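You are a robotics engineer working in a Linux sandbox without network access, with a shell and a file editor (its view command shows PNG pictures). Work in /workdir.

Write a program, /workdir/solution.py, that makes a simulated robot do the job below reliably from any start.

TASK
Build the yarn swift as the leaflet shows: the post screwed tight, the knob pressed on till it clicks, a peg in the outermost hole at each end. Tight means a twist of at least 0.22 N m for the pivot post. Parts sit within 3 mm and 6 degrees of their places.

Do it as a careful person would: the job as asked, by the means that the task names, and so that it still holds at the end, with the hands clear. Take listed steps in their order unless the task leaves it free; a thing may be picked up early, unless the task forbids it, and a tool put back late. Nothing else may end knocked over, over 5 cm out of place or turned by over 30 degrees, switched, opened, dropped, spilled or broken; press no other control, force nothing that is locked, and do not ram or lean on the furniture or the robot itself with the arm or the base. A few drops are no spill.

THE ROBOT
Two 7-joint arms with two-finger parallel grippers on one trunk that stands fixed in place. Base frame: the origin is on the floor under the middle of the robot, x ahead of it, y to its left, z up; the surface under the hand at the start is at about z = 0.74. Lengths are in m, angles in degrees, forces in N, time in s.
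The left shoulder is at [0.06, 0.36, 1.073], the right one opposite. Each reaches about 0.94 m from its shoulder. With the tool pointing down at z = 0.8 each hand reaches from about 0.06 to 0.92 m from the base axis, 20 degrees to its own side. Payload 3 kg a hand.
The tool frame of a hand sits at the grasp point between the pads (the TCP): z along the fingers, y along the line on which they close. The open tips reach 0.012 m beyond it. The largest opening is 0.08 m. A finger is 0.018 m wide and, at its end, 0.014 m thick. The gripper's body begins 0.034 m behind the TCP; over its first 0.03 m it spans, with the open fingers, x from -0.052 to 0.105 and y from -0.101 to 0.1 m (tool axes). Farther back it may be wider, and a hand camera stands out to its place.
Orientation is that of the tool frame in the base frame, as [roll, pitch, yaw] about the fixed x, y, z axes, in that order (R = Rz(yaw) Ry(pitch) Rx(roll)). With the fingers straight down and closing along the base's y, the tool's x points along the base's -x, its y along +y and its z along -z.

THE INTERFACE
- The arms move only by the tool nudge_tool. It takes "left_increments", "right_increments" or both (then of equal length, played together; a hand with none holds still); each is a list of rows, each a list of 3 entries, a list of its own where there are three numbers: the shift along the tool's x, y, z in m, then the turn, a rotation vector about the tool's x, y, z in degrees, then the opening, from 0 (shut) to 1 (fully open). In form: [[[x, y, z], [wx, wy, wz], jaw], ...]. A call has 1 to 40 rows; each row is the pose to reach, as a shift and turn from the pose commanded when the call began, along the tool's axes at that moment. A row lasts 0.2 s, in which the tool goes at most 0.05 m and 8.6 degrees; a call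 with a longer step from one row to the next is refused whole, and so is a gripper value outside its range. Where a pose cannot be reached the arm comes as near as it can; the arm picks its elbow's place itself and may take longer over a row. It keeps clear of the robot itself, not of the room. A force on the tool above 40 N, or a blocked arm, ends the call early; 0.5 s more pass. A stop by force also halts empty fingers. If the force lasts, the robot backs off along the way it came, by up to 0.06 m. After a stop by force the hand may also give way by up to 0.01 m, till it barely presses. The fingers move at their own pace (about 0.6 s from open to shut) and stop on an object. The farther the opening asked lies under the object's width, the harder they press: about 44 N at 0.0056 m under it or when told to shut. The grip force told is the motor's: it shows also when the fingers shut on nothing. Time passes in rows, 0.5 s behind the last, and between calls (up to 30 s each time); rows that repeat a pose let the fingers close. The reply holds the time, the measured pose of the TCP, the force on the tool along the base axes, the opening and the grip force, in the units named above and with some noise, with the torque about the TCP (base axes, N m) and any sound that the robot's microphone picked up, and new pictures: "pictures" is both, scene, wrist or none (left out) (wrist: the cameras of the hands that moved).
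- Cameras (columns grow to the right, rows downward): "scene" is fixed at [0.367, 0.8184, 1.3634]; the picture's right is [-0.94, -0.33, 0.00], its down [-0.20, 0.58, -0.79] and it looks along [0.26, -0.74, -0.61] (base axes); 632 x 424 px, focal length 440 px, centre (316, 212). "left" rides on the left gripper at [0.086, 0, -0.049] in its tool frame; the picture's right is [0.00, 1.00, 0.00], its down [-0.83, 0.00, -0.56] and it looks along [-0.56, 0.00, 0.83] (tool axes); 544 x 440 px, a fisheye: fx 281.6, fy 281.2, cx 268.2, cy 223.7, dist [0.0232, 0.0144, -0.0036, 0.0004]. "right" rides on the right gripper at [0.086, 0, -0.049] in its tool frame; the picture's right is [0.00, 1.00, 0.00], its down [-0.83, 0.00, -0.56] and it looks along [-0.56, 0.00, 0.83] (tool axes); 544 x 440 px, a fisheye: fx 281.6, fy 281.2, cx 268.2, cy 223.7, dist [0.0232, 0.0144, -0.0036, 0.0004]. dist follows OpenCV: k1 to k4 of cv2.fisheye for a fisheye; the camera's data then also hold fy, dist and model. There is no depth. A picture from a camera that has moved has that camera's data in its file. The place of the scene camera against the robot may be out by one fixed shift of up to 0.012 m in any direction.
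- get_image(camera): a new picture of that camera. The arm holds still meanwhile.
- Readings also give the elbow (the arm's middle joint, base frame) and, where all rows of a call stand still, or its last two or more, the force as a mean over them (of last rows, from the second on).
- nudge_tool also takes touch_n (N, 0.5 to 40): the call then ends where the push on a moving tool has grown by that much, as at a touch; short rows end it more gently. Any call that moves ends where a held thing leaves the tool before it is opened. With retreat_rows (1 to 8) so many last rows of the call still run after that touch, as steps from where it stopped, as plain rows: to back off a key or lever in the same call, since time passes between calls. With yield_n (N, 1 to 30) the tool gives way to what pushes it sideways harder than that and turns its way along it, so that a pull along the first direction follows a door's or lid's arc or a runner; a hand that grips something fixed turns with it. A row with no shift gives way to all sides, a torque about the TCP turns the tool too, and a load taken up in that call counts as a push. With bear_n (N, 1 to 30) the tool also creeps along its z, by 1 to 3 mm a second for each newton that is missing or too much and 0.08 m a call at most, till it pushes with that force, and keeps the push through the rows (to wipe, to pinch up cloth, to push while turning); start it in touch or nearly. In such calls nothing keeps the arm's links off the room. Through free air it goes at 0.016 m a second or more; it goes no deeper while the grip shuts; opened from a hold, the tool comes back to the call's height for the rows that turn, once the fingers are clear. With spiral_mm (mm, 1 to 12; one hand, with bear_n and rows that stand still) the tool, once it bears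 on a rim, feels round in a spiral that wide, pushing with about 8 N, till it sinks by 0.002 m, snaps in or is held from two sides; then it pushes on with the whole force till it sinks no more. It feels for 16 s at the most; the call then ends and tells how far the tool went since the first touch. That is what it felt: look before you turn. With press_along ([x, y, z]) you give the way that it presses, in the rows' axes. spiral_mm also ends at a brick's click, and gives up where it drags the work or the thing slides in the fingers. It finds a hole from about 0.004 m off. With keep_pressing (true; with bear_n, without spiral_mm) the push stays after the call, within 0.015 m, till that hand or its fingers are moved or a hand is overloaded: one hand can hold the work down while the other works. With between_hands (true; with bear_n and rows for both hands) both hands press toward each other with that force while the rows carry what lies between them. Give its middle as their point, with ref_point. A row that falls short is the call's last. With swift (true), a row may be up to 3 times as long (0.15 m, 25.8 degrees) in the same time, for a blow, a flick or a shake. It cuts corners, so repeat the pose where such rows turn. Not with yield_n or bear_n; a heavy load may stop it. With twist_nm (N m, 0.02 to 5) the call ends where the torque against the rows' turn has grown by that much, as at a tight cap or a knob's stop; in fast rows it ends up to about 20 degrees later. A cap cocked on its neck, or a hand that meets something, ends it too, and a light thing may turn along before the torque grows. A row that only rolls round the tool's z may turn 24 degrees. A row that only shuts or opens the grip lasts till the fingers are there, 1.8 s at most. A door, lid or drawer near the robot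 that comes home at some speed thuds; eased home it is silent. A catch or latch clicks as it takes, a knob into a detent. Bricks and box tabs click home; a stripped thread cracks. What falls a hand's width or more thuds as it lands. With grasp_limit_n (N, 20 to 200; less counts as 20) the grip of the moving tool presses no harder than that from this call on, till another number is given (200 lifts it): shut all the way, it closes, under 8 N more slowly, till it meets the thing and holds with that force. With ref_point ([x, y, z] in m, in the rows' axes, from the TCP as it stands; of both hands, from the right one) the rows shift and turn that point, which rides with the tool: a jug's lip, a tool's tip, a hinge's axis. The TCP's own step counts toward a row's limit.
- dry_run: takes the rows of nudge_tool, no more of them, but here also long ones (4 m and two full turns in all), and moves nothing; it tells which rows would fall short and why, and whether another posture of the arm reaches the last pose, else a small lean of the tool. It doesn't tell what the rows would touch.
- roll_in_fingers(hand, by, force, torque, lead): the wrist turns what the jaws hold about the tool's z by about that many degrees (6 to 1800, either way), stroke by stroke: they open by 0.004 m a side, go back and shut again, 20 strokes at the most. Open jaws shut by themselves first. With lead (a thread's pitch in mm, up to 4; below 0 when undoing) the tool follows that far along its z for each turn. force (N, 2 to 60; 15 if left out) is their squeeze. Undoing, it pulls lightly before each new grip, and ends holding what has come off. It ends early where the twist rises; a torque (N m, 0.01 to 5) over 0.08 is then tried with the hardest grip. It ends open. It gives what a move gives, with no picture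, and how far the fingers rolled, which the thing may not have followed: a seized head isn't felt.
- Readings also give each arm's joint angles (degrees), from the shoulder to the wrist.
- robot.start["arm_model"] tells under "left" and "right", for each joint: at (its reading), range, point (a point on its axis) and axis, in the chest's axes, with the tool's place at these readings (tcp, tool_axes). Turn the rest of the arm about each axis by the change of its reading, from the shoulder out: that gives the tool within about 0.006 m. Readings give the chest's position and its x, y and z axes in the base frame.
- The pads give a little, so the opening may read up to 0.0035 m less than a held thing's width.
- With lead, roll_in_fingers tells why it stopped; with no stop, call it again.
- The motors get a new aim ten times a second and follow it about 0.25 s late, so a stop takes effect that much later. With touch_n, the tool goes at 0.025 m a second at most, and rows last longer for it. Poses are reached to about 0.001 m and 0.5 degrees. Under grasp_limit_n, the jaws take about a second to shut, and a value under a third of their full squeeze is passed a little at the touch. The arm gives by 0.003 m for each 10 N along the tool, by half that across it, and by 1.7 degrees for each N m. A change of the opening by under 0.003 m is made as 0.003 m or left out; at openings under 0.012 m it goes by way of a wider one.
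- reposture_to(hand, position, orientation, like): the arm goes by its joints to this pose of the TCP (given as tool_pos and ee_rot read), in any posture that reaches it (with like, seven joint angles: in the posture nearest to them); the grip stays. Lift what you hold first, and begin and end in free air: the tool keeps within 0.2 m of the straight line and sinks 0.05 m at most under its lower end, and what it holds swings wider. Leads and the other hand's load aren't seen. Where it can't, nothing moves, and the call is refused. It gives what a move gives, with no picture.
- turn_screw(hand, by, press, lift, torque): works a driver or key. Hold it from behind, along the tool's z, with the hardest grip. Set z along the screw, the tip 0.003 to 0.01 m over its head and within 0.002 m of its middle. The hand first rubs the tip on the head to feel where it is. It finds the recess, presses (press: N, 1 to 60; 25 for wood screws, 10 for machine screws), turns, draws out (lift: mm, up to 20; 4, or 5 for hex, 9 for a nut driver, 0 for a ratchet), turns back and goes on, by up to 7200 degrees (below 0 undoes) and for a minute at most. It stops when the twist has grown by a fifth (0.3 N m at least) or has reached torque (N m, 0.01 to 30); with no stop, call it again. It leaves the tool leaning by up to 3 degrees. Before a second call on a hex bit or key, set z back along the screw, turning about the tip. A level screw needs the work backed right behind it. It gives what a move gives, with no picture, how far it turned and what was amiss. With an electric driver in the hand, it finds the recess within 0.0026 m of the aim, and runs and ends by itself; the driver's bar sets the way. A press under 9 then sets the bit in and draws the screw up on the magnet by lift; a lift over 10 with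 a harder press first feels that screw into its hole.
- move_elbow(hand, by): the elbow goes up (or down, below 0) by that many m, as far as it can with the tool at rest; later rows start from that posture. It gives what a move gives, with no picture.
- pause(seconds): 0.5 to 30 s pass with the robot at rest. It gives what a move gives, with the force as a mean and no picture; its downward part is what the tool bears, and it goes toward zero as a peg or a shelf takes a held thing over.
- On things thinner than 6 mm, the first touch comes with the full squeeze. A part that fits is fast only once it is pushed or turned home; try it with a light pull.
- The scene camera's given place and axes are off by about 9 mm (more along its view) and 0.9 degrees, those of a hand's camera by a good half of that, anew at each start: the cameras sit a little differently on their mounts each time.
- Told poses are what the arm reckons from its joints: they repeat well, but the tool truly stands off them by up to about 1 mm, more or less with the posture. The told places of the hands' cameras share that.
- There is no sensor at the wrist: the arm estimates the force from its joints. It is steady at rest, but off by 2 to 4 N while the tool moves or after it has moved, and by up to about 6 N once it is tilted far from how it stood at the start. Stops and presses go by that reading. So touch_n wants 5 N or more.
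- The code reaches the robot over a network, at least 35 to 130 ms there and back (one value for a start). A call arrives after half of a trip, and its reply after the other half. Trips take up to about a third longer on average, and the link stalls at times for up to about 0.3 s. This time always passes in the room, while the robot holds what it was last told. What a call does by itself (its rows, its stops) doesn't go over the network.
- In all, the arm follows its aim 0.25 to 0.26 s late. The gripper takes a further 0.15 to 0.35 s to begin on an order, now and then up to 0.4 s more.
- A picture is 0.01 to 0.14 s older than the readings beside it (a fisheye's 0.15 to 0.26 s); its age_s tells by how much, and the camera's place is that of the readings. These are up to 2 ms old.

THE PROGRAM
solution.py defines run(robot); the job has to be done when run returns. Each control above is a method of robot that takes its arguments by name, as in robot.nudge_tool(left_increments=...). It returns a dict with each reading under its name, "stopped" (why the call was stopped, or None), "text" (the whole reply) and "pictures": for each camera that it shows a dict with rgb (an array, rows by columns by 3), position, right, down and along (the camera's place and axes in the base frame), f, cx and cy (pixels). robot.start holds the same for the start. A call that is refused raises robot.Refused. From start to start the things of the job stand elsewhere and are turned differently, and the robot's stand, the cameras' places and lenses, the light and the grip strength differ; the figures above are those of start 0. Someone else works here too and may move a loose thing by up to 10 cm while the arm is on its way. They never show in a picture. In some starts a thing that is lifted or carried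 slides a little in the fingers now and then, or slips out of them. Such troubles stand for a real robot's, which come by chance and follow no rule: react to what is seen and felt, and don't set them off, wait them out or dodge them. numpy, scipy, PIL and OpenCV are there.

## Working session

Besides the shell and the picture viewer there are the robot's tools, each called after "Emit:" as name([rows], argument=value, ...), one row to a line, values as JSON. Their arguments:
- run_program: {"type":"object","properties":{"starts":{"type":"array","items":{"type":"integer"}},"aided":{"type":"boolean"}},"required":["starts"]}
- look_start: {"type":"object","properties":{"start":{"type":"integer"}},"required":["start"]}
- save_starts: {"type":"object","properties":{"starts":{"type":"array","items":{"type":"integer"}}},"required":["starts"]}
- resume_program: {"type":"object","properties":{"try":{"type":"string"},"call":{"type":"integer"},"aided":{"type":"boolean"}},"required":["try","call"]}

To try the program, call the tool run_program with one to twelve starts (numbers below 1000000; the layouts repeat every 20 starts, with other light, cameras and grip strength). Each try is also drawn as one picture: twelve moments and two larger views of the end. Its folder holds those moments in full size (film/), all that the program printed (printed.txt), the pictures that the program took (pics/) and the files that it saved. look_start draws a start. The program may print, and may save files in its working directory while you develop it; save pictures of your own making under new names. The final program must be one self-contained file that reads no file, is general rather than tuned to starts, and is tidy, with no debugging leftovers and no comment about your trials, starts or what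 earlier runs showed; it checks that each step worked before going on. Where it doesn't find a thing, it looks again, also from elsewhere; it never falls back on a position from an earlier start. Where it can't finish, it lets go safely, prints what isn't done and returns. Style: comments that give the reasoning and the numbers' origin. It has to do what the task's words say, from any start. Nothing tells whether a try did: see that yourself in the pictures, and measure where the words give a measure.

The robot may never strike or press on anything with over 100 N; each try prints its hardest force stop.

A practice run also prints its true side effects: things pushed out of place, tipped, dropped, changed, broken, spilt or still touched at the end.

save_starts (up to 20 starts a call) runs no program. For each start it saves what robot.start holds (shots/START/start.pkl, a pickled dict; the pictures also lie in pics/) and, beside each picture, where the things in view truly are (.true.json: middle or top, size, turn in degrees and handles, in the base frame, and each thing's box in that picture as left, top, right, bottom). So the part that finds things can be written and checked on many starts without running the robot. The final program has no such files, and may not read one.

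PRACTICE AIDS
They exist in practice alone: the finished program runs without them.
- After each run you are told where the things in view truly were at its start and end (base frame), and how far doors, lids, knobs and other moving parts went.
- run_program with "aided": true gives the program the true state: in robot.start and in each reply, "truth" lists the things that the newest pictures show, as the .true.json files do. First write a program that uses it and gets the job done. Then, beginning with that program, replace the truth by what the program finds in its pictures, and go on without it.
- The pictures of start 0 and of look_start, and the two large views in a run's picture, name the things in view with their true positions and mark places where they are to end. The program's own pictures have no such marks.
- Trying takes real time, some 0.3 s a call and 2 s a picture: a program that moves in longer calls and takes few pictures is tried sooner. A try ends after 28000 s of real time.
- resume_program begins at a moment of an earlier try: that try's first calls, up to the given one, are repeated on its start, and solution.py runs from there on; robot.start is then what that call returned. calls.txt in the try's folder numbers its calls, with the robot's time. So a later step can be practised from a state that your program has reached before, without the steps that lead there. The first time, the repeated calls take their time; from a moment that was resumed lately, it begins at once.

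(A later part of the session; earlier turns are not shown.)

Emit:
run_program(starts=[160,161,162,163,164,165,166,167,168,169])

```text
start 160: the program ran to its end; ended at 864 s after 438 calls; force stops 0; side effects: none; picture: runs/046_start160/film.png
truly, at the start (base frame, m): studded foot bar middle [0.704, 0.068, 0.758], turned -109.0 degrees; cross foot middle [0.64, 0.278, 0.76], turned -25.0 degrees; bearing collar middle [0.507, -0.187, 0.751], turned -97.0 degrees; notched arm middle [0.726, 0.469, 0.762], turned -8.0 degrees; notched arm middle [0.717, 0.402, 0.762], turned -8.0 degrees; yarn peg middle [0.657, -0.199, 0.803], turned -97.0 degrees; yarn peg middle [0.651, -0.243, 0.803], turned -97.0 degrees; yarn peg middle [0.645, -0.288, 0.803], turned -97.0 degrees; yarn peg middle [0.639, -0.332, 0.803], turned -97.0 degrees; pivot post middle [0.556, -0.314, 0.792], turned -97.0 degrees; axle knob middle [0.499, -0.246, 0.76], turned -97.0 degrees; blue peg tray middle [0.569, -0.255, 0.751], turned -97.0 degrees
truly, at the end (base frame, m): studded foot bar middle [0.641, 0.052, 0.758], turned -108.0 degrees; cross foot middle [0.641, 0.051, 0.752], turned -19.0 degrees; notched arm middle [0.641, 0.051, 0.834], turned 72.0 degrees; notched arm middle [0.641, 0.051, 0.834], turned -18.0 degrees; yarn peg middle [0.487, 0.102, 0.883], turned -69.0 degrees; yarn peg middle [0.591, -0.104, 0.883], turned 180.0 degrees; yarn peg middle [0.796, 0.001, 0.883], turned -98.0 degrees; yarn peg middle [0.692, 0.207, 0.883], turned -117.0 degrees; pivot post middle [0.641, 0.052, 0.81], turned -112.0 degrees; axle knob middle [0.641, 0.052, 0.86], turned -98.0 degrees; blue arm tray middle [0.716, 0.398, 0.746], turned -98.0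 degrees
The swift is built.

start 161: the program ran to its end; ended at 845 s after 443 calls; force stops 0; side effects: none; picture: runs/046_start161/film.png
truly, at the start (base frame, m): studded foot bar middle [0.606, -0.039, 0.758], turned -125.0 degrees; cross foot middle [0.577, 0.172, 0.751], turned -19.0 degrees; bearing collar middle [0.434, -0.272, 0.751], turned -103.0 degrees; notched arm middle [0.754, 0.429, 0.749], turned -13.0 degrees; notched arm middle [0.678, 0.31, 0.762], turned -13.0 degrees; yarn peg middle [0.582, -0.298, 0.803], turned -103.0 degrees; yarn peg middle [0.572, -0.342, 0.803], turned -103.0 degrees; yarn peg middle [0.562, -0.386, 0.803], turned -103.0 degrees; yarn peg middle [0.552, -0.429, 0.803], turned -103.0 degrees; pivot post middle [0.471, -0.403, 0.792], turned -103.0 degrees; axle knob middle [0.421, -0.33, 0.76], turned -103.0 degrees; blue peg tray middle [0.489, -0.346, 0.751], turned -103.0 degrees
truly, at the end (base frame, m): studded foot bar middle [0.6, -0.035, 0.758], turned -128.0 degrees; cross foot middle [0.599, -0.035, 0.752], turned -37.0 degrees; bearing collar middle [0.6, -0.035, 0.819], turned -97.0 degrees; notched arm middle [0.599, -0.035, 0.834], turned 52.0 degrees; notched arm middle [0.599, -0.035, 0.834], turned -38.0 degrees; yarn peg middle [0.728, -0.135, 0.883], turned -11.0 degrees; yarn peg middle [0.699, 0.093, 0.883], turned -172.0 degrees; yarn peg middle [0.499, -0.164, 0.883], turned -21.0 degrees; yarn peg middle [0.471, 0.065, 0.883], turned -101.0 degrees; pivot post middle [0.6, -0.035, 0.81], turned -119.0 degrees; axle knob middle [0.6, -0.035, 0.86], turned -107.0 degrees; blue peg tray middle [0.489, -0.346, 0.751], turned -103.0 degrees
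The swift is built.

start 162: the program ran to its end; ended at 892 s after 428 calls; force stops 0; side effects: none; picture: runs/046_start162/film.png
truly, at the start (base frame, m): studded foot bar middle [0.583, 0.006, 0.758], turned -111.0 degrees; cross foot middle [0.458, 0.194, 0.759], turned -93.0 degrees; bearing collar middle [0.414, -0.24, 0.751], turned -74.0 degrees; notched arm middle [0.592, 0.493, 0.749], turned -6.0 degrees; notched arm middle [0.562, 0.337, 0.762], turned -6.0 degrees; yarn peg middle [0.556, -0.191, 0.803], turned -74.0 degrees; yarn peg middle [0.569, -0.234, 0.803], turned -74.0 degrees; yarn peg middle [0.581, -0.277, 0.803], turned -74.0 degrees; yarn peg middle [0.594, -0.321, 0.803], turned -74.0 degrees; pivot post middle [0.51, -0.337, 0.792], turned -74.0 degrees; axle knob middle [0.431, -0.298, 0.76], turned -74.0 degrees; blue peg tray middle [0.498, -0.278, 0.751], turned -74.0 degrees; blue arm tray middle [0.562, 0.333, 0.746], turned -96.0 degrees
truly, at the end (base frame, m): studded foot bar middle [0.566, 0.021, 0.758], turned -113.0 degrees; cross foot middle [0.566, 0.021, 0.752], turned -23.0 degrees; bearing collar middle [0.566, 0.021, 0.819], turned -79.0 degrees; notched arm middle [0.566, 0.021, 0.834], turned 68.0 degrees; notched arm middle [0.566, 0.021, 0.834], turned -22.0 degrees; yarn peg middle [0.504, -0.13, 0.883], turned 9.0 degrees; yarn peg middle [0.415, 0.083, 0.883], turned -78.0 degrees; yarn peg middle [0.716, -0.041, 0.883], turned 22.0 degrees; yarn peg middle [0.627, 0.172, 0.883], turned -67.0 degrees; pivot post middle [0.566, 0.021, 0.81], turned -92.0 degrees; axle knob middle [0.566, 0.021, 0.86], turned -81.0 degrees; blue arm tray middle [0.562, 0.333, 0.746],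 turned -96.0 degrees
The swift is built.

start 163: the program ran to its end; ended at 826 s after 437 calls; force stops 0; side effects: none; picture: runs/046_start163/film.png
truly, at the start (base frame, m): studded foot bar middle [0.526, -0.094, 0.758], turned -87.0 degrees; cross foot middle [0.688, 0.007, 0.759], turned 99.0 degrees; bearing collar middle [0.384, -0.412, 0.751], turned -83.0 degrees; notched arm middle [0.613, 0.271, 0.762], turned -15.0 degrees; notched arm middle [0.599, 0.173, 0.762], turned -9.0 degrees; yarn peg middle [0.531, -0.386, 0.803], turned -83.0 degrees; yarn peg middle [0.537, -0.431, 0.803], turned -83.0 degrees; yarn peg middle [0.543, -0.475, 0.803], turned -83.0 degrees; yarn peg middle [0.548, -0.52, 0.803], turned -83.0 degrees; pivot post middle [0.463, -0.523, 0.792], turned -83.0 degrees; axle knob middle [0.391, -0.472, 0.76], turned -83.0 degrees; blue arm tray middle [0.598, 0.169, 0.746], turned -99.0 degrees; blue peg tray middle [0.461, -0.463, 0.751], turned -83.0 degrees; yarn swift leaflet middle [0.907, -0.163, 0.873], turned -90.0 degrees
truly, at the end (base frame, m): studded foot bar middle [0.525, -0.094, 0.758], turned -88.0 degrees; cross foot middle [0.525, -0.094, 0.752], turned -178.0 degrees; bearing collar middle [0.525, -0.094, 0.819], turned -80.0 degrees; notched arm middle [0.525, -0.094, 0.834], turned -87.0 degrees; notched arm middle [0.525, -0.094, 0.834], turned 3.0 degrees; yarn peg middle [0.516, 0.069, 0.883], turned -6.0 degrees; yarn peg middle [0.688, -0.086, 0.883], turned -126.0 degrees; yarn peg middle [0.362, -0.101, 0.883], turned 12.0 degrees; yarn peg middle [0.533, -0.256, 0.883], turned -48.0 degrees; pivot post middle [0.525, -0.094, 0.81], turned -86.0 degrees;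 axle knob middle [0.525, -0.094, 0.86], turned -84.0 degrees; blue peg tray middle [0.461, -0.463, 0.751], turned -83.0 degrees
putting on the knob: the knob is not where it was
The swift is built.

start 164: the program ran to its end; ended at 906 s after 454 calls; force stops 0; side effects: none; picture: runs/046_start164/film.png
truly, at the start (base frame, m): studded foot bar middle [0.681, 0.048, 0.758], turned -86.0 degrees; cross foot middle [0.624, 0.317, 0.764], turned 15.0 degrees; bearing collar middle [0.606, -0.2, 0.751], turned -79.0 degrees; notched arm middle [0.566, 0.577, 0.758], turned -148.0 degrees; notched arm middle [0.622, 0.436, 0.762], turned 6.0 degrees; yarn peg middle [0.752, -0.164, 0.803], turned -79.0 degrees; yarn peg middle [0.761, -0.208, 0.803], turned -79.0 degrees; yarn peg middle [0.769, -0.252, 0.803], turned -79.0 degrees; yarn peg middle [0.778, -0.297, 0.803], turned -79.0 degrees; pivot post middle [0.693, -0.305, 0.792], turned -79.0 degrees; axle knob middle [0.618, -0.259, 0.76], turned -79.0 degrees; blue peg tray middle [0.686, -0.246, 0.751], turned -79.0 degrees; blue arm tray middle [0.623, 0.432, 0.746], turned -84.0 degrees; yarn swift leaflet middle [1.009, 0.098, 0.873], turned -88.0 degrees
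truly, at the end (base frame, m): studded foot bar middle [0.649, 0.032, 0.758], turned -88.0 degrees; cross foot middle [0.649, 0.032, 0.752], turned 2.0 degrees; bearing collar middle [0.65, 0.032, 0.819], turned -81.0 degrees; notched arm middle [0.649, 0.033, 0.834], turned 92.0 degrees; notched arm middle [0.649, 0.033, 0.834], turned 1.0 degrees; yarn peg middle [0.656, -0.129, 0.883], turned -43.0 degrees; yarn peg middle [0.487, 0.029, 0.883], turned 6.0 degrees; yarn peg middle [0.643, 0.196, 0.883], turned -121.0 degrees; yarn peg middle [0.812, 0.036, 0.883], turned -90.0 degrees; pivot post middle [0.649, 0.032, 0.81], turned -74.0 degrees; axle knob middle [0.649, 0.032, 0.86], turned -78.0 degrees; blue arm tray middle [0.623, 0.432, 0.746], turned -84.0 degrees
The swift is built.

start 165: the program ran to its end; ended at 841 s after 414 calls; force stops 0; side effects: none; picture: runs/046_start165/film.png
truly, at the start (base frame, m): studded foot bar middle [0.568, -0.068, 0.758], turned -110.0 degrees; cross foot middle [0.527, 0.163, 0.751], turned -20.0 degrees; bearing collar middle [0.429, -0.306, 0.751], turned -105.0 degrees; notched arm middle [0.709, 0.375, 0.762], turned -17.0 degrees; notched arm middle [0.689, 0.31, 0.762], turned -17.0 degrees; yarn peg middle [0.576, -0.338, 0.803], turned -105.0 degrees; yarn peg middle [0.564, -0.382, 0.803], turned -105.0 degrees; yarn peg middle [0.552, -0.425, 0.803], turned -105.0 degrees; yarn peg middle [0.541, -0.469, 0.803], turned -105.0 degrees; pivot post middle [0.46, -0.439, 0.792], turned -105.0 degrees; axle knob middle [0.413, -0.364, 0.76], turned -105.0 degrees; blue peg tray middle [0.481, -0.383, 0.751], turned -105.0 degrees; blue arm tray middle [0.687, 0.306,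 0.746], turned -107.0 degrees
truly, at the end (base frame, m): studded foot bar middle [0.566, -0.07, 0.758], turned -112.0 degrees; cross foot middle [0.566, -0.07, 0.752], turned -22.0 degrees; bearing collar middle [0.566, -0.07, 0.819], turned -102.0 degrees; notched arm middle [0.566, -0.07, 0.834], turned -112.0 degrees; notched arm middle [0.566, -0.069, 0.834], turned -22.0 degrees; yarn peg middle [0.506, -0.221, 0.883], turned -17.0 degrees; yarn peg middle [0.718, -0.129, 0.883], turned 17.0 degrees; yarn peg middle [0.414, -0.009, 0.883], turned -103.0 degrees; yarn peg middle [0.626, 0.082, 0.883], turned -148.0 degrees; pivot post middle [0.566, -0.07, 0.81], turned -121.0 degrees; axle knob middle [0.566, -0.07, 0.86], turned -110.0 degrees; blue peg tray middle [0.481, -0.383, 0.751], turned -105.0 degrees
crossing the foot bars: a finger met something on the way down
The swift is built.

start 166: the program ran to its end; ended at 802 s after 387 calls; force stops 0; side effects: none; picture: runs/046_start166/film.png
truly, at the start (base frame, m): studded foot bar middle [0.52, 0.018, 0.758], turned -94.0 degrees; cross foot middle [0.36, 0.021, 0.751], turned 68.0 degrees; bearing collar middle [0.383, -0.312, 0.751], turned -85.0 degrees; notched arm middle [0.492, 0.383, 0.762], turned 7.0 degrees; notched arm middle [0.5, 0.316, 0.762], turned 7.0 degrees; yarn peg middle [0.531, -0.291, 0.803], turned -85.0 degrees; yarn peg middle [0.535, -0.336, 0.803], turned -85.0 degrees; yarn peg middle [0.539, -0.381, 0.803], turned -85.0 degrees; yarn peg middle [0.543, -0.426, 0.803], turned -85.0 degrees; pivot post middle [0.458, -0.426, 0.792], turned -85.0 degrees; axle knob middle [0.388, -0.372, 0.76], turned -85.0 degrees; blue peg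 tray middle [0.458, -0.366, 0.751], turned -85.0 degrees; yarn swift leaflet middle [0.827, -0.036, 0.873], turned -93.0 degrees
truly, at the end (base frame, m): studded foot bar middle [0.519, 0.021, 0.758], turned -95.0 degrees; cross foot middle [0.519, 0.021, 0.752], turned -5.0 degrees; bearing collar middle [0.52, 0.02, 0.819], turned -92.0 degrees; notched arm middle [0.519, 0.021, 0.834], turned -95.0 degrees; notched arm middle [0.519, 0.02, 0.834], turned -5.0 degrees; yarn peg middle [0.682, 0.007, 0.883], turned 26.0 degrees; yarn peg middle [0.505, -0.142, 0.883], turned -52.0 degrees; yarn peg middle [0.357, 0.034, 0.883], turned -2.0 degrees; yarn peg middle [0.533, 0.183, 0.883], turned -173.0 degrees; pivot post middle [0.519, 0.021, 0.81], turned -94.0 degrees; axle knob middle [0.519, 0.021, 0.86], turned -90.0 degrees; blue peg tray middle [0.457, -0.366, 0.751], turned -85.0 degrees; blue arm tray middle [0.5, 0.312, 0.746], turned -83.0 degrees
The swift is built.

start 167: the program ran to its end; ended at 979 s after 475 calls; force stops 0; side effects: none; picture: runs/046_start167/film.png
truly, at the start (base frame, m): studded foot bar middle [0.606, 0.12, 0.758], turned -97.0 degrees; cross foot middle [0.649, 0.328, 0.758], turned 7.0 degrees; bearing collar middle [0.477, -0.149, 0.751], turned -100.0 degrees; notched arm middle [0.533, 0.622, 0.757], turned -15.0 degrees; notched arm middle [0.567, 0.465, 0.762], turned 3.0 degrees; yarn peg middle [0.627, -0.166, 0.803], turned -100.0 degrees; yarn peg middle [0.619, -0.211, 0.803], turned -100.0 degrees; yarn peg middle [0.612, -0.255, 0.803], turned -100.0 degrees; yarn peg middle [0.604, -0.299, 0.803], turned -100.0 degrees; pivot post middle [0.522, -0.278, 0.792],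 turned -100.0 degrees; axle knob middle [0.467, -0.208, 0.76], turned -100.0 degrees; blue arm tray middle [0.567, 0.461, 0.746], turned -87.0 degrees; blue peg tray middle [0.537, -0.22, 0.751], turned -100.0 degrees; yarn swift leaflet middle [0.932, 0.138, 0.873], turned -96.0 degrees
truly, at the end (base frame, m): studded foot bar middle [0.605, 0.105, 0.758], turned -102.0 degrees; cross foot middle [0.605, 0.105, 0.752], turned -12.0 degrees; notched arm middle [0.604, 0.105, 0.834], turned -101.0 degrees; notched arm middle [0.604, 0.105, 0.834], turned -11.0 degrees; yarn peg middle [0.637, 0.265, 0.883], turned -140.0 degrees; yarn peg middle [0.573, -0.055, 0.883], turned 176.0 degrees; yarn peg middle [0.444, 0.137, 0.883], turned -74.0 degrees; yarn peg middle [0.764, 0.073, 0.883], turned -80.0 degrees; pivot post middle [0.605, 0.105, 0.81], turned -97.0 degrees; axle knob middle [0.605, 0.105, 0.86], turned -100.0 degrees; blue arm tray middle [0.567, 0.461, 0.746], turned -87.0 degrees
putting on the upper arm: the left hand did not get to its place (stopped in row 6 (left hand): the held thing left the tool; the commanded pose is now the measured one)
The swift is built.

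start 168: the program ran to its end; ended at 847 s after 397 calls; force stops 0; side effects: none; picture: runs/046_start168/film.png
truly, at the start (base frame, m): studded foot bar middle [0.586, 0.071, 0.758], turned -102.0 degrees; cross foot middle [0.502, 0.177, 0.751], turned -75.0 degrees; bearing collar middle [0.44, -0.188, 0.751], turned -104.0 degrees; notched arm middle [0.681, 0.511, 0.762], turned 151.0 degrees; notched arm middle [0.63, 0.404, 0.762], turned -10.0 degrees; yarn peg middle [0.588, -0.217, 0.803], turned -104.0 degrees; yarn peg middle [0.577, -0.261, 0.803], turned -104.0 degrees; yarn peg middle [0.566, -0.304, 0.803], turned -104.0 degrees; yarn peg middle [0.555, -0.348, 0.803], turned -104.0 degrees; pivot post middle [0.474, -0.32, 0.792], turned -104.0 degrees; axle knob middle [0.426, -0.246, 0.76], turned -104.0 degrees; blue peg tray middle [0.494, -0.263, 0.751], turned -104.0 degrees; blue arm tray middle [0.629, 0.4, 0.746], turned -100.0 degrees
truly, at the end (base frame, m): studded foot bar middle [0.585, 0.071, 0.758], turned -104.0 degrees; cross foot middle [0.584, 0.071, 0.752], turned -14.0 degrees; notched arm middle [0.584, 0.071, 0.834], turned 76.0 degrees; notched arm middle [0.584, 0.071, 0.834], turned -14.0 degrees; yarn peg middle [0.426, 0.11, 0.883], turned -102.0 degrees; yarn peg middle [0.743, 0.031, 0.883], turned -48.0 degrees; yarn peg middle [0.546, -0.087, 0.883], turned -22.0 degrees; yarn peg middle [0.623, 0.229, 0.883], turned -105.0 degrees; pivot post middle [0.585, 0.071, 0.81], turned -110.0 degrees; axle knob middle [0.585, 0.071, 0.86], turned -102.0 degrees; blue arm tray middle [0.629, 0.4, 0.746], turned -100.0 degrees
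The swift is built.

start 169: the program ran to its end; ended at 879 s after 448 calls; force stops 0; side effects: none; picture: runs/046_start169/film.png
truly, at the start (base frame, m): studded foot bar middle [0.479, 0.105, 0.758], turned -101.0 degrees; cross foot middle [0.458, 0.303, 0.764], turned -159.0 degrees; bearing collar middle [0.419, -0.184, 0.751], turned -75.0 degrees; notched arm middle [0.431, 0.525, 0.749], turned -164.0 degrees; notched arm middle [0.449, 0.396, 0.762], turned 15.0 degrees; yarn peg middle [0.562, -0.139, 0.803], turned -75.0 degrees; yarn peg middle [0.573, -0.182, 0.803], turned -75.0 degrees; yarn peg middle [0.585, -0.226, 0.803], turned -75.0 degrees; yarn peg middle [0.596, -0.269, 0.803], turned -75.0 degrees; pivot post middle [0.512, -0.284, 0.792], turned -75.0 degrees; axle knob middle [0.434, -0.242, 0.76], turned -75.0 degrees; blue peg tray middle [0.502, -0.224, 0.751], turned -75.0 degrees; yarn swift leaflet middle [0.832, 0.134, 0.873], turned -79.0 degrees; blue arm tray middle [0.45, 0.392, 0.746], turned -75.0 degrees
truly, at the end (base frame, m): studded foot bar middle [0.477, 0.104, 0.758], turned -102.0 degrees; cross foot middle [0.477, 0.104, 0.752], turned 168.0 degrees; notched arm middle [0.477, 0.105, 0.834], turned 78.0 degrees; notched arm middle [0.477, 0.105, 0.834], turned -12.0 degrees; yarn peg middle [0.512, 0.264, 0.883], turned -63.0 degrees; yarn peg middle [0.318, 0.139, 0.883], turned -75.0 degrees; yarn peg middle [0.442, -0.055, 0.883], turned 13.0 degrees; yarn peg middle [0.636, 0.07, 0.883], turned 32.0 degrees; pivot post middle [0.477, 0.104, 0.81], turned -81.0 degrees; axle knob middle [0.477, 0.104, 0.86], turned -75.0 degrees; blue arm tray middle [0.45, 0.392,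 0.746], turned -75.0 degrees
putting on the collar: the fingers missed the collar
The swift is built.
```

```bash
cd /workdir; md5sum solution.py
```

```text
2e4ec75b1c59abe0176d539ab17ef023  solution.py
```

View /workdir/runs/046_start169/film.png

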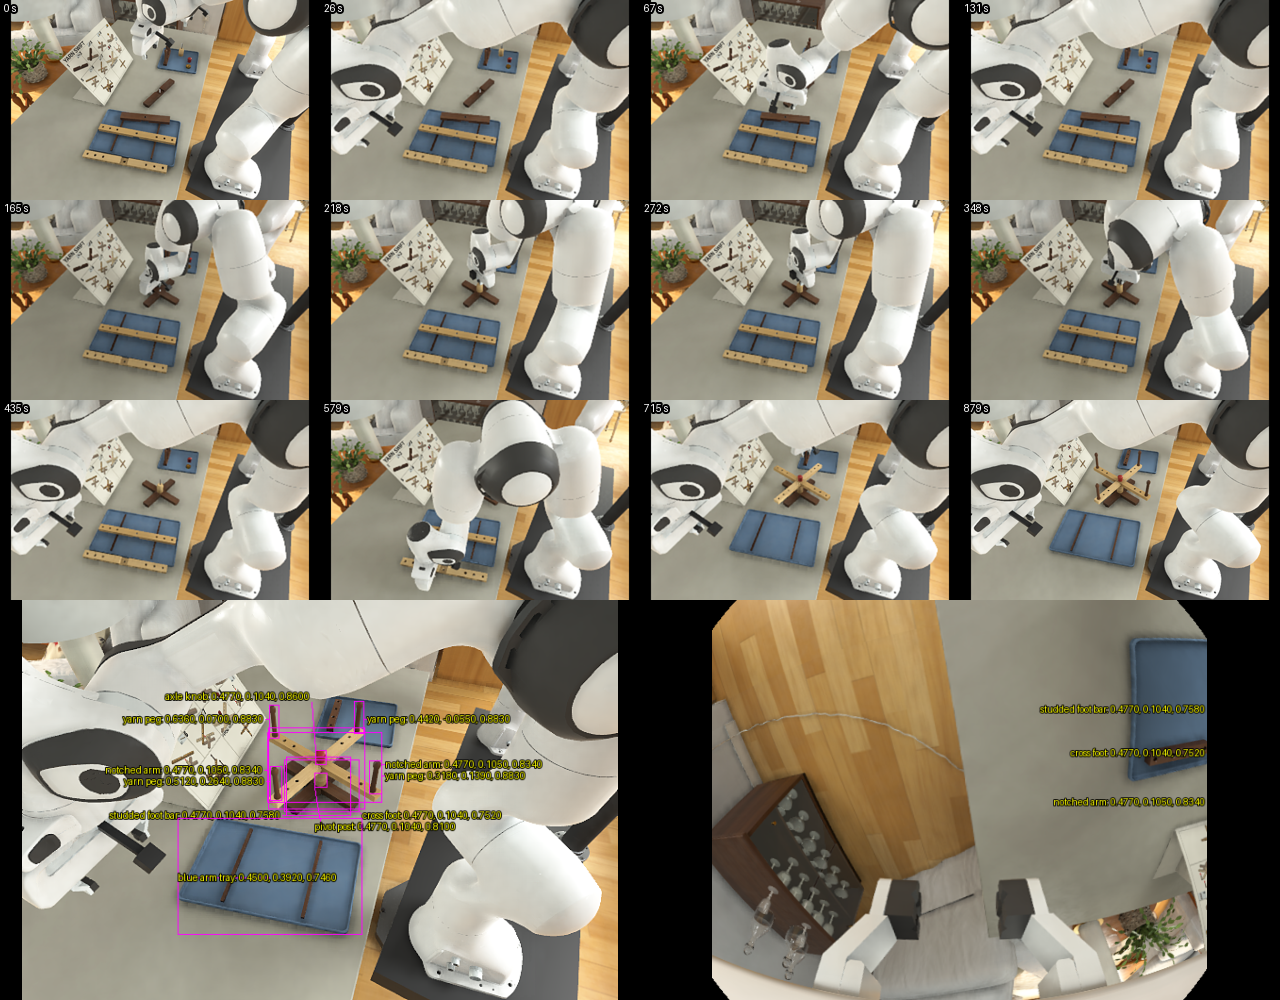

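Emit:
run_program(starts=[170,171,172,173,174,175,176,177,178,179])

```text
start 170: the program ran to its end; ended at 937 s after 449 calls; force stops 0; side effects: none; picture: runs/047_start170/film.png
truly, at the start (base frame, m): studded foot bar middle [0.734, 0.08, 0.758], turned -106.0 degrees; cross foot middle [0.68, 0.186, 0.758], turned -101.0 degrees; bearing collar middle [0.559, -0.191, 0.751], turned -117.0 degrees; notched arm middle [0.857, 0.333, 0.762], turned -10.0 degrees; notched arm middle [0.819, 0.398, 0.762], turned -7.0 degrees; yarn peg middle [0.696, -0.252, 0.803], turned -117.0 degrees; yarn peg middle [0.676, -0.292, 0.803], turned -117.0 degrees; yarn peg middle [0.656, -0.332, 0.803], turned -117.0 degrees; yarn peg middle [0.636, -0.372, 0.803], turned -117.0 degrees; pivot post middle [0.563, -0.327, 0.792], turned -117.0 degrees; axle knob middle [0.532, -0.244, 0.76], turned -117.0 degrees; blue peg tray middle [0.595, -0.276, 0.751], turned -117.0 degrees
truly, at the end (base frame, m): studded foot bar middle [0.668, -0.001, 0.758], turned -167.0 degrees; cross foot middle [0.668, -0.001, 0.752], turned 103.0 degrees; bearing collar middle [0.668, 0.0, 0.819], turned -123.0 degrees; notched arm middle [0.668, -0.001, 0.834], turned 12.0 degrees; notched arm middle [0.668, -0.001, 0.834], turned -78.0 degrees; yarn peg middle [0.634, 0.159, 0.883], turned -141.0 degrees; yarn peg middle [0.703, -0.16, 0.883], turned -121.0 degrees; yarn peg middle [0.509, -0.035, 0.883], turned -33.0 degrees; yarn peg middle [0.827, 0.034, 0.883], turned -154.0 degrees; pivot post middle [0.668, -0.001, 0.81], turned -127.0 degrees; axle knob middle [0.668, -0.001, 0.86], turned -123.0 degrees
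crossing the foot bars: the studded bar is not where it was
putting on the collar: the right hand did not get to its place (stopped in row 7 (right hand): the held thing left the tool; the commanded pose is now the measured one)
The swift is built.

start 171: the program ran to its end; ended at 820 s after 402 calls; force stops 0; side effects: none; picture: runs/047_start171/film.png
truly, at the start (base frame, m): studded foot bar middle [0.645, 0.054, 0.758], turned -121.0 degrees; cross foot middle [0.779, 0.078, 0.751], turned 66.0 degrees; bearing collar middle [0.496, -0.172, 0.751], turned -131.0 degrees; notched arm middle [0.761, 0.499, 0.749], turned -9.0 degrees; notched arm middle [0.695, 0.357, 0.762], turned -14.0 degrees; yarn peg middle [0.614, -0.264, 0.803], turned -131.0 degrees; yarn peg middle [0.585, -0.298, 0.803], turned -131.0 degrees; yarn peg middle [0.555, -0.332, 0.803], turned -131.0 degrees; yarn peg middle [0.526, -0.366, 0.803], turned -131.0 degrees; pivot post middle [0.467, -0.305, 0.792], turned -131.0 degrees; axle knob middle [0.457, -0.217, 0.76], turned -131.0 degrees; blue peg tray middle [0.51, -0.263, 0.751], turned -131.0 degrees; blue arm tray middle [0.694, 0.353, 0.746], turned -104.0 degrees
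truly, at the end (base frame, m): studded foot bar middle [0.644, 0.056, 0.758], turned -123.0 degrees; cross foot middle [0.644, 0.056, 0.752], turned -33.0 degrees; bearing collar middle [0.644, 0.056, 0.819], turned -124.0 degrees; notched arm middle [0.644, 0.057, 0.834], turned 57.0 degrees; notched arm middle [0.644, 0.057, 0.834], turned -33.0 degrees; yarn peg middle [0.507, 0.145, 0.883], turned -130.0 degrees; yarn peg middle [0.556, -0.08, 0.883], turned 147.0 degrees; yarn peg middle [0.781, -0.031, 0.883], turned -116.0 degrees; yarn peg middle [0.732, 0.194, 0.883], turned -176.0 degrees; pivot post middle [0.644, 0.056, 0.81], turned -149.0 degrees; axle knob middle [0.644, 0.056, 0.86], turned -136.0 degrees; blue arm tray middle [0.694, 0.353, 0.746], turned -104.0 degrees
The swift is built.

start 172: the program ran to its end; ended at 835 s after 408 calls; force stops 0; side effects: none; picture: runs/047_start172/film.png
truly, at the start (base frame, m): studded foot bar middle [0.552, 0.051, 0.758], turned -74.0 degrees; cross foot middle [0.666, 0.145, 0.751], turned -85.0 degrees; bearing collar middle [0.452, -0.244, 0.751], turned -62.0 degrees; notched arm middle [0.6, 0.555, 0.757], turned -20.0 degrees; notched arm middle [0.576, 0.406, 0.762], turned 0.0 degrees; yarn peg middle [0.581, -0.167, 0.803], turned -62.0 degrees; yarn peg middle [0.602, -0.206, 0.803], turned -62.0 degrees; yarn peg middle [0.623, -0.246, 0.803], turned -62.0 degrees; yarn peg middle [0.644, -0.286, 0.803], turned -62.0 degrees; pivot post middle [0.566, -0.319, 0.792], turned -62.0 degrees; axle knob middle [0.48, -0.297, 0.76], turned -62.0 degrees; blue peg tray middle [0.542, -0.264, 0.751], turned -62.0 degrees; blue arm tray middle [0.576, 0.402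, 0.746], turned -90.0 degrees
truly, at the end (base frame, m): studded foot bar middle [0.551, 0.051, 0.758], turned -75.0 degrees; cross foot middle [0.55, 0.051, 0.752], turned -165.0 degrees; notched arm middle [0.551, 0.051, 0.834], turned -75.0 degrees; notched arm middle [0.551, 0.051, 0.834], turned 14.0 degrees; yarn peg middle [0.709, 0.09, 0.883], turned -92.0 degrees; yarn peg middle [0.592, -0.106, 0.883], turned -66.0 degrees; yarn peg middle [0.51, 0.209, 0.883], turned -31.0 degrees; yarn peg middle [0.392, 0.012, 0.883], turned 24.0 degrees; pivot post middle [0.551, 0.051, 0.81], turned -69.0 degrees; axle knob middle [0.551, 0.051, 0.86], turned -63.0 degrees; blue arm tray middle [0.576, 0.402, 0.746], turned -90.0 degrees
The swift is built.

start 173: the program ran to its end; ended at 842 s after 398 calls; force stops 0; side effects: none; picture: runs/047_start173/film.png
truly, at the start (base frame, m): studded foot bar middle [0.479, 0.033, 0.758], turned -88.0 degrees; cross foot middle [0.363, 0.001, 0.751], turned 69.0 degrees; bearing collar middle [0.381, -0.324, 0.751], turned -68.0 degrees; notched arm middle [0.391, 0.486, 0.759], turned 151.0 degrees; notched arm middle [0.457, 0.351, 0.762], turned 2.0 degrees; yarn peg middle [0.516, -0.26, 0.803], turned -68.0 degrees; yarn peg middle [0.534, -0.302, 0.803], turned -68.0 degrees; yarn peg middle [0.551, -0.344, 0.803], turned -68.0 degrees; yarn peg middle [0.568, -0.385, 0.803], turned -68.0 degrees; pivot post middle [0.486, -0.411, 0.792], turned -68.0 degrees; axle knob middle [0.403, -0.38, 0.76], turned -68.0 degrees; blue peg tray middle [0.468, -0.353, 0.751], turned -68.0 degrees; yarn swift leaflet middle [0.825, 0.055, 0.873], turned -90.0 degrees; blue arm tray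 middle [0.457, 0.347, 0.746], turned -88.0 degrees
truly, at the end (base frame, m): studded foot bar middle [0.475, 0.035, 0.758], turned -89.0 degrees; cross foot middle [0.475, 0.035, 0.752], turned 1.0 degrees; notched arm middle [0.475, 0.035, 0.834], turned 90.0 degrees; notched arm middle [0.475, 0.035, 0.834], turned 0.0 degrees; yarn peg middle [0.474, 0.198, 0.883], turned 22.0 degrees; yarn peg middle [0.311, 0.035, 0.883], turned -162.0 degrees; yarn peg middle [0.638, 0.035, 0.883], turned 33.0 degrees; yarn peg middle [0.476, -0.128, 0.883], turned -64.0 degrees; pivot post middle [0.475, 0.035, 0.81], turned -76.0 degrees; axle knob middle [0.475, 0.035, 0.86], turned -67.0 degrees; blue peg tray middle [0.468, -0.353, 0.751], turned -68.0 degrees; blue arm tray middle [0.457, 0.347, 0.746], turned -88.0 degrees
The swift is built.

start 174: the program ran to its end; ended at 822 s after 403 calls; force stops 0; side effects: none; picture: runs/047_start174/film.png
truly, at the start (base frame, m): studded foot bar middle [0.613, 0.071, 0.758], turned -100.0 degrees; cross foot middle [0.611, 0.324, 0.762], turned 144.0 degrees; bearing collar middle [0.473, -0.174, 0.751], turned -98.0 degrees; notched arm middle [0.736, 0.468, 0.762], turned -22.0 degrees; notched arm middle [0.711, 0.405, 0.762], turned -22.0 degrees; yarn peg middle [0.623, -0.186, 0.803], turned -98.0 degrees; yarn peg middle [0.617, -0.231, 0.803], turned -98.0 degrees; yarn peg middle [0.611, -0.276, 0.803], turned -98.0 degrees; yarn peg middle [0.605, -0.32, 0.803], turned -98.0 degrees; pivot post middle [0.522, -0.301, 0.792], turned -98.0 degrees; axle knob middle [0.465, -0.233, 0.76], turned -98.0 degrees; blue peg tray middle [0.535, -0.243, 0.751], turned -98.0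 degrees; blue arm tray middle [0.709, 0.401, 0.746], turned -112.0 degrees
truly, at the end (base frame, m): studded foot bar middle [0.611, 0.072, 0.758], turned -102.0 degrees; cross foot middle [0.611, 0.072, 0.752], turned 170.0 degrees; notched arm middle [0.611, 0.072, 0.834], turned -101.0 degrees; notched arm middle [0.611, 0.072, 0.834], turned -12.0 degrees; yarn peg middle [0.643, 0.232, 0.883], turned -151.0 degrees; yarn peg middle [0.579, -0.087, 0.883], turned -17.0 degrees; yarn peg middle [0.452, 0.106, 0.883], turned -72.0 degrees; yarn peg middle [0.771, 0.038, 0.883], turned -84.0 degrees; pivot post middle [0.611, 0.072, 0.81], turned -103.0 degrees; axle knob middle [0.611, 0.072, 0.86], turned -94.0 degrees; blue arm tray middle [0.709, 0.402, 0.746], turned -112.0 degrees
The swift is built.

start 175: the program ran to its end; ended at 835 s after 407 calls; force stops 0; side effects: none; picture: runs/047_start175/film.png
truly, at the start (base frame, m): studded foot bar middle [0.55, 0.009, 0.758], turned -83.0 degrees; cross foot middle [0.518, 0.231, 0.761], turned -21.0 degrees; bearing collar middle [0.344, -0.296, 0.751], turned -74.0 degrees; notched arm middle [0.619, 0.413, 0.762], turned -6.0 degrees; notched arm middle [0.612, 0.345, 0.762], turned -6.0 degrees; yarn peg middle [0.486, -0.248, 0.803], turned -74.0 degrees; yarn peg middle [0.498, -0.291, 0.803], turned -74.0 degrees; yarn peg middle [0.511, -0.335, 0.803], turned -74.0 degrees; yarn peg middle [0.523, -0.378, 0.803], turned -74.0 degrees; pivot post middle [0.439, -0.394, 0.792], turned -74.0 degrees; axle knob middle [0.36, -0.354, 0.76], turned -74.0 degrees; blue peg tray middle [0.428, -0.335, 0.751], turned -74.0 degrees; blue arm tray middle [0.611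, 0.341, 0.746], turned -96.0 degrees
truly, at the end (base frame, m): studded foot bar middle [0.548, 0.008, 0.758], turned -84.0 degrees; cross foot middle [0.548, 0.008, 0.752], turned 6.0 degrees; bearing collar middle [0.548, 0.008, 0.819], turned -69.0 degrees; notched arm middle [0.548, 0.008, 0.834], turned -83.0 degrees; notched arm middle [0.548, 0.008, 0.834], turned 7.0 degrees; yarn peg middle [0.53, 0.17, 0.883], turned -2.0 degrees; yarn peg middle [0.567, -0.154, 0.883], turned -38.0 degrees; yarn peg middle [0.386, -0.01, 0.883], turned 16.0 degrees; yarn peg middle [0.71, 0.027, 0.883], turned -115.0 degrees; pivot post middle [0.548, 0.008, 0.81], turned -75.0 degrees; axle knob middle [0.548, 0.008, 0.86], turned -68.0 degrees; blue arm tray middle [0.611, 0.341, 0.746], turned -96.0 degrees; blue peg tray middle [0.428, -0.335, 0.751], turned -74.0 degrees
putting on the lower arm: the left hand did not get to its place (stopped in row 5 (left hand): the held thing left the tool; the commanded pose is now the measured one)
The swift is built.

start 176: the program ran to its end; ended at 812 s after 383 calls; force stops 0; side effects: none; picture: runs/047_start176/film.png
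truly, at the start (base frame, m): studded foot bar middle [0.564, 0.057, 0.758], turned -101.0 degrees; cross foot middle [0.7, 0.256, 0.763], turned 9.0 degrees; bearing collar middle [0.451, -0.235, 0.751], turned -80.0 degrees; notched arm middle [0.616, 0.511, 0.758], turned 164.0 degrees; notched arm middle [0.64, 0.374, 0.762], turned -8.0 degrees; yarn peg middle [0.598, -0.202, 0.803], turned -80.0 degrees; yarn peg middle [0.606, -0.246, 0.803], turned -80.0 degrees; yarn peg middle [0.614, -0.29, 0.803], turned -80.0 degrees; yarn peg middle [0.621, -0.335, 0.803], turned -80.0 degrees; pivot post middle [0.536, -0.342, 0.792], turned -80.0 degrees; axle knob middle [0.462, -0.294, 0.76], turned -80.0 degrees; blue peg tray middle [0.531, -0.282, 0.751], turned -80.0 degrees; blue arm tray middle [0.639, 0.37, 0.746], turned -98.0 degrees; yarn swift leaflet middle [0.949, -0.003, 0.873], turned -101.0 degrees
truly, at the end (base frame, m): studded foot bar middle [0.562, 0.057, 0.758], turned -103.0 degrees; cross foot middle [0.562, 0.057, 0.752], turned -12.0 degrees; notched arm middle [0.563, 0.057, 0.834], turned 77.0 degrees; notched arm middle [0.562, 0.057, 0.834], turned -13.0 degrees; yarn peg middle [0.526, -0.102, 0.883], turned 8.0 degrees; yarn peg middle [0.721, 0.02, 0.883], turned 30.0 degrees; yarn peg middle [0.404, 0.095, 0.883], turned -85.0 degrees; yarn peg middle [0.599, 0.216, 0.883], turned -62.0 degrees; pivot post middle [0.562, 0.057, 0.81], turned -84.0 degrees; axle knob middle [0.562, 0.057, 0.86], turned -79.0 degrees; blue arm tray middle [0.639, 0.37, 0.746], turned -98.0 degrees
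The swift is built.

start 177: the program ran to its end; ended at 830 s after 407 calls; force stops 0; side effects: none; picture: runs/047_start177/film.png
truly, at the start (base frame, m): studded foot bar middle [0.733, -0.009, 0.758], turned -118.0 degrees; cross foot middle [0.636, 0.162, 0.759], turned 91.0 degrees; bearing collar middle [0.49, -0.211, 0.751], turned -93.0 degrees; notched arm middle [0.821, 0.5, 0.758], turned 134.0 degrees; notched arm middle [0.785, 0.342, 0.762], turned -14.0 degrees; yarn peg middle [0.64, -0.21, 0.803], turned -93.0 degrees; yarn peg middle [0.638, -0.255, 0.803], turned -93.0 degrees; yarn peg middle [0.636, -0.3, 0.803], turned -93.0 degrees; yarn peg middle [0.634, -0.345, 0.803], turned -93.0 degrees; pivot post middle [0.549, -0.334, 0.792], turned -93.0 degrees; axle knob middle [0.487, -0.271, 0.76], turned -93.0 degrees; blue arm tray middle [0.784, 0.338, 0.746], turned -104.0 degrees
truly, at the end (base frame, m): studded foot bar middle [0.671, -0.009, 0.758], turned -135.0 degrees; cross foot middle [0.671, -0.008, 0.752], turned 135.0 degrees; bearing collar middle [0.671, -0.009, 0.819], turned -98.0 degrees; notched arm middle [0.67, -0.009, 0.834], turned 45.0 degrees; notched arm middle [0.67, -0.009, 0.834], turned -45.0 degrees; yarn peg middle [0.555, -0.124, 0.883], turned -178.0 degrees; yarn peg middle [0.785, -0.124, 0.883], turned -85.0 degrees; yarn peg middle [0.556, 0.107, 0.883], turned -92.0 degrees; yarn peg middle [0.786, 0.106, 0.883], turned -122.0 degrees; pivot post middle [0.671, -0.009, 0.81], turned -103.0 degrees; axle knob middle [0.671, -0.009, 0.86], turned -90.0 degrees
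The swift is built.

start 178: the program ran to its end; ended at 933 s after 451 calls; force stops 0; side effects: none; picture: runs/047_start178/film.png
truly, at the start (base frame, m): studded foot bar middle [0.631, 0.016, 0.758], turned -79.0 degrees; cross foot middle [0.661, 0.541, 0.756], turned 171.0 degrees; bearing collar middle [0.415, -0.213, 0.751], turned -85.0 degrees; notched arm middle [0.707, 0.471, 0.762], turned -9.0 degrees; notched arm middle [0.697, 0.404, 0.762], turned -9.0 degrees; yarn peg middle [0.564, -0.194, 0.803], turned -85.0 degrees; yarn peg middle [0.568, -0.239, 0.803], turned -85.0 degrees; yarn peg middle [0.571, -0.283, 0.803], turned -85.0 degrees; yarn peg middle [0.575, -0.328, 0.803], turned -85.0 degrees; pivot post middle [0.49, -0.328, 0.792], turned -85.0 degrees; axle knob middle [0.42, -0.273, 0.76], turned -85.0 degrees; blue peg tray middle [0.49, -0.267, 0.751], turned -85.0 degrees; blue arm tray middle [0.696, 0.4, 0.746], turned -99.0 degrees
truly, at the end (base frame, m): studded foot bar middle [0.63, 0.015, 0.758], turned -86.0 degrees; cross foot middle [0.63, 0.016, 0.752], turned -176.0 degrees; bearing collar middle [0.629, 0.015, 0.819], turned -85.0 degrees; notched arm middle [0.63, 0.015, 0.834], turned -86.0 degrees; notched arm middle [0.63, 0.015, 0.834], turned 3.0 degrees; yarn peg middle [0.793, 0.024, 0.883], turned -15.0 degrees; yarn peg middle [0.642, -0.147, 0.883], turned -89.0 degrees; yarn peg middle [0.618, 0.178, 0.883], turned -121.0 degrees; yarn peg middle [0.467, 0.007, 0.883], turned 13.0 degrees; pivot post middle [0.63, 0.015, 0.81], turned -105.0 degrees; axle knob middle [0.63, 0.015, 0.86], turned -92.0 degrees; blue arm tray middle [0.696, 0.4, 0.746], turned -99.0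 degrees
putting on the collar: the fingers missed the collar
The swift is built.

start 179: the program ran to its end; ended at 812 s after 390 calls; force stops 0; side effects: none; picture: runs/047_start179/film.png
truly, at the start (base frame, m): studded foot bar middle [0.57, 0.127, 0.758], turned -61.0 degrees; cross foot middle [0.418, 0.2, 0.759], turned -68.0 degrees; bearing collar middle [0.516, -0.205, 0.751], turned -49.0 degrees; notched arm middle [0.425, 0.568, 0.749], turned 19.0 degrees; notched arm middle [0.472, 0.395, 0.762], turned 23.0 degrees; yarn peg middle [0.625, -0.102, 0.803], turned -49.0 degrees; yarn peg middle [0.654, -0.136, 0.803], turned -49.0 degrees; yarn peg middle [0.683, -0.17, 0.803], turned -49.0 degrees; yarn peg middle [0.713, -0.204, 0.803], turned -49.0 degrees; pivot post middle [0.643, -0.254, 0.792], turned -49.0 degrees; axle knob middle [0.555, -0.25, 0.76], turned -49.0 degrees; blue peg tray middle [0.608, -0.205, 0.751], turned -49.0 degrees; blue arm tray middle [0.473, 0.391, 0.746], turned -67.0 degrees; yarn swift leaflet middle [0.904, 0.202, 0.873], turned -79.0 degrees
truly, at the end (base frame, m): studded foot bar middle [0.568, 0.129, 0.758], turned -61.0 degrees; cross foot middle [0.568, 0.128, 0.752], turned -151.0 degrees; notched arm middle [0.568, 0.129, 0.834], turned -56.0 degrees; notched arm middle [0.568, 0.129, 0.834], turned 34.0 degrees; yarn peg middle [0.704, 0.219, 0.883], turned -102.0 degrees; yarn peg middle [0.477, 0.264, 0.883], turned -12.0 degrees; yarn peg middle [0.659, -0.007, 0.883], turned -20.0 degrees; yarn peg middle [0.432, 0.038, 0.883], turned 43.0 degrees; pivot post middle [0.568, 0.129, 0.81], turned -54.0 degrees; axle knob middle [0.568, 0.129, 0.86],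 turned -49.0 degrees; blue arm tray middle [0.473, 0.391, 0.746], turned -67.0 degrees
The swift is built.
```

```bash
cd /workdir; md5sum solution.py final_v6.py runs/047_start179/solution.py; grep -H . runs/04[67]_*/printed.txt | grep -v "is built" | cut -c1-190
```

```text
2e4ec75b1c59abe0176d539ab17ef023  solution.py
2e4ec75b1c59abe0176d539ab17ef023  final_v6.py
2e4ec75b1c59abe0176d539ab17ef023  runs/047_start179/solution.py
runs/046_start163/printed.txt:putting on the knob: the knob is not where it was
runs/046_start165/printed.txt:crossing the foot bars: a finger met something on the way down
runs/046_start167/printed.txt:putting on the upper arm: the left hand did not get to its place (stopped in row 6 (left hand): the held thing left the tool; the commanded pose is now the meas
runs/046_start169/printed.txt:putting on the collar: the fingers missed the collar
runs/047_start170/printed.txt:crossing the foot bars: the studded bar is not where it was
runs/047_start170/printed.txt:putting on the collar: the right hand did not get to its place (stopped in row 7 (right hand): the held thing left the tool; the commanded pose is now the measu
runs/047_start175/printed.txt:putting on the lower arm: the left hand did not get to its place (stopped in row 5 (left hand): the held thing left the tool; the commanded pose is now the meas
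runs/047_start178/printed.txt:putting on the collar: the fingers missed the collar
```

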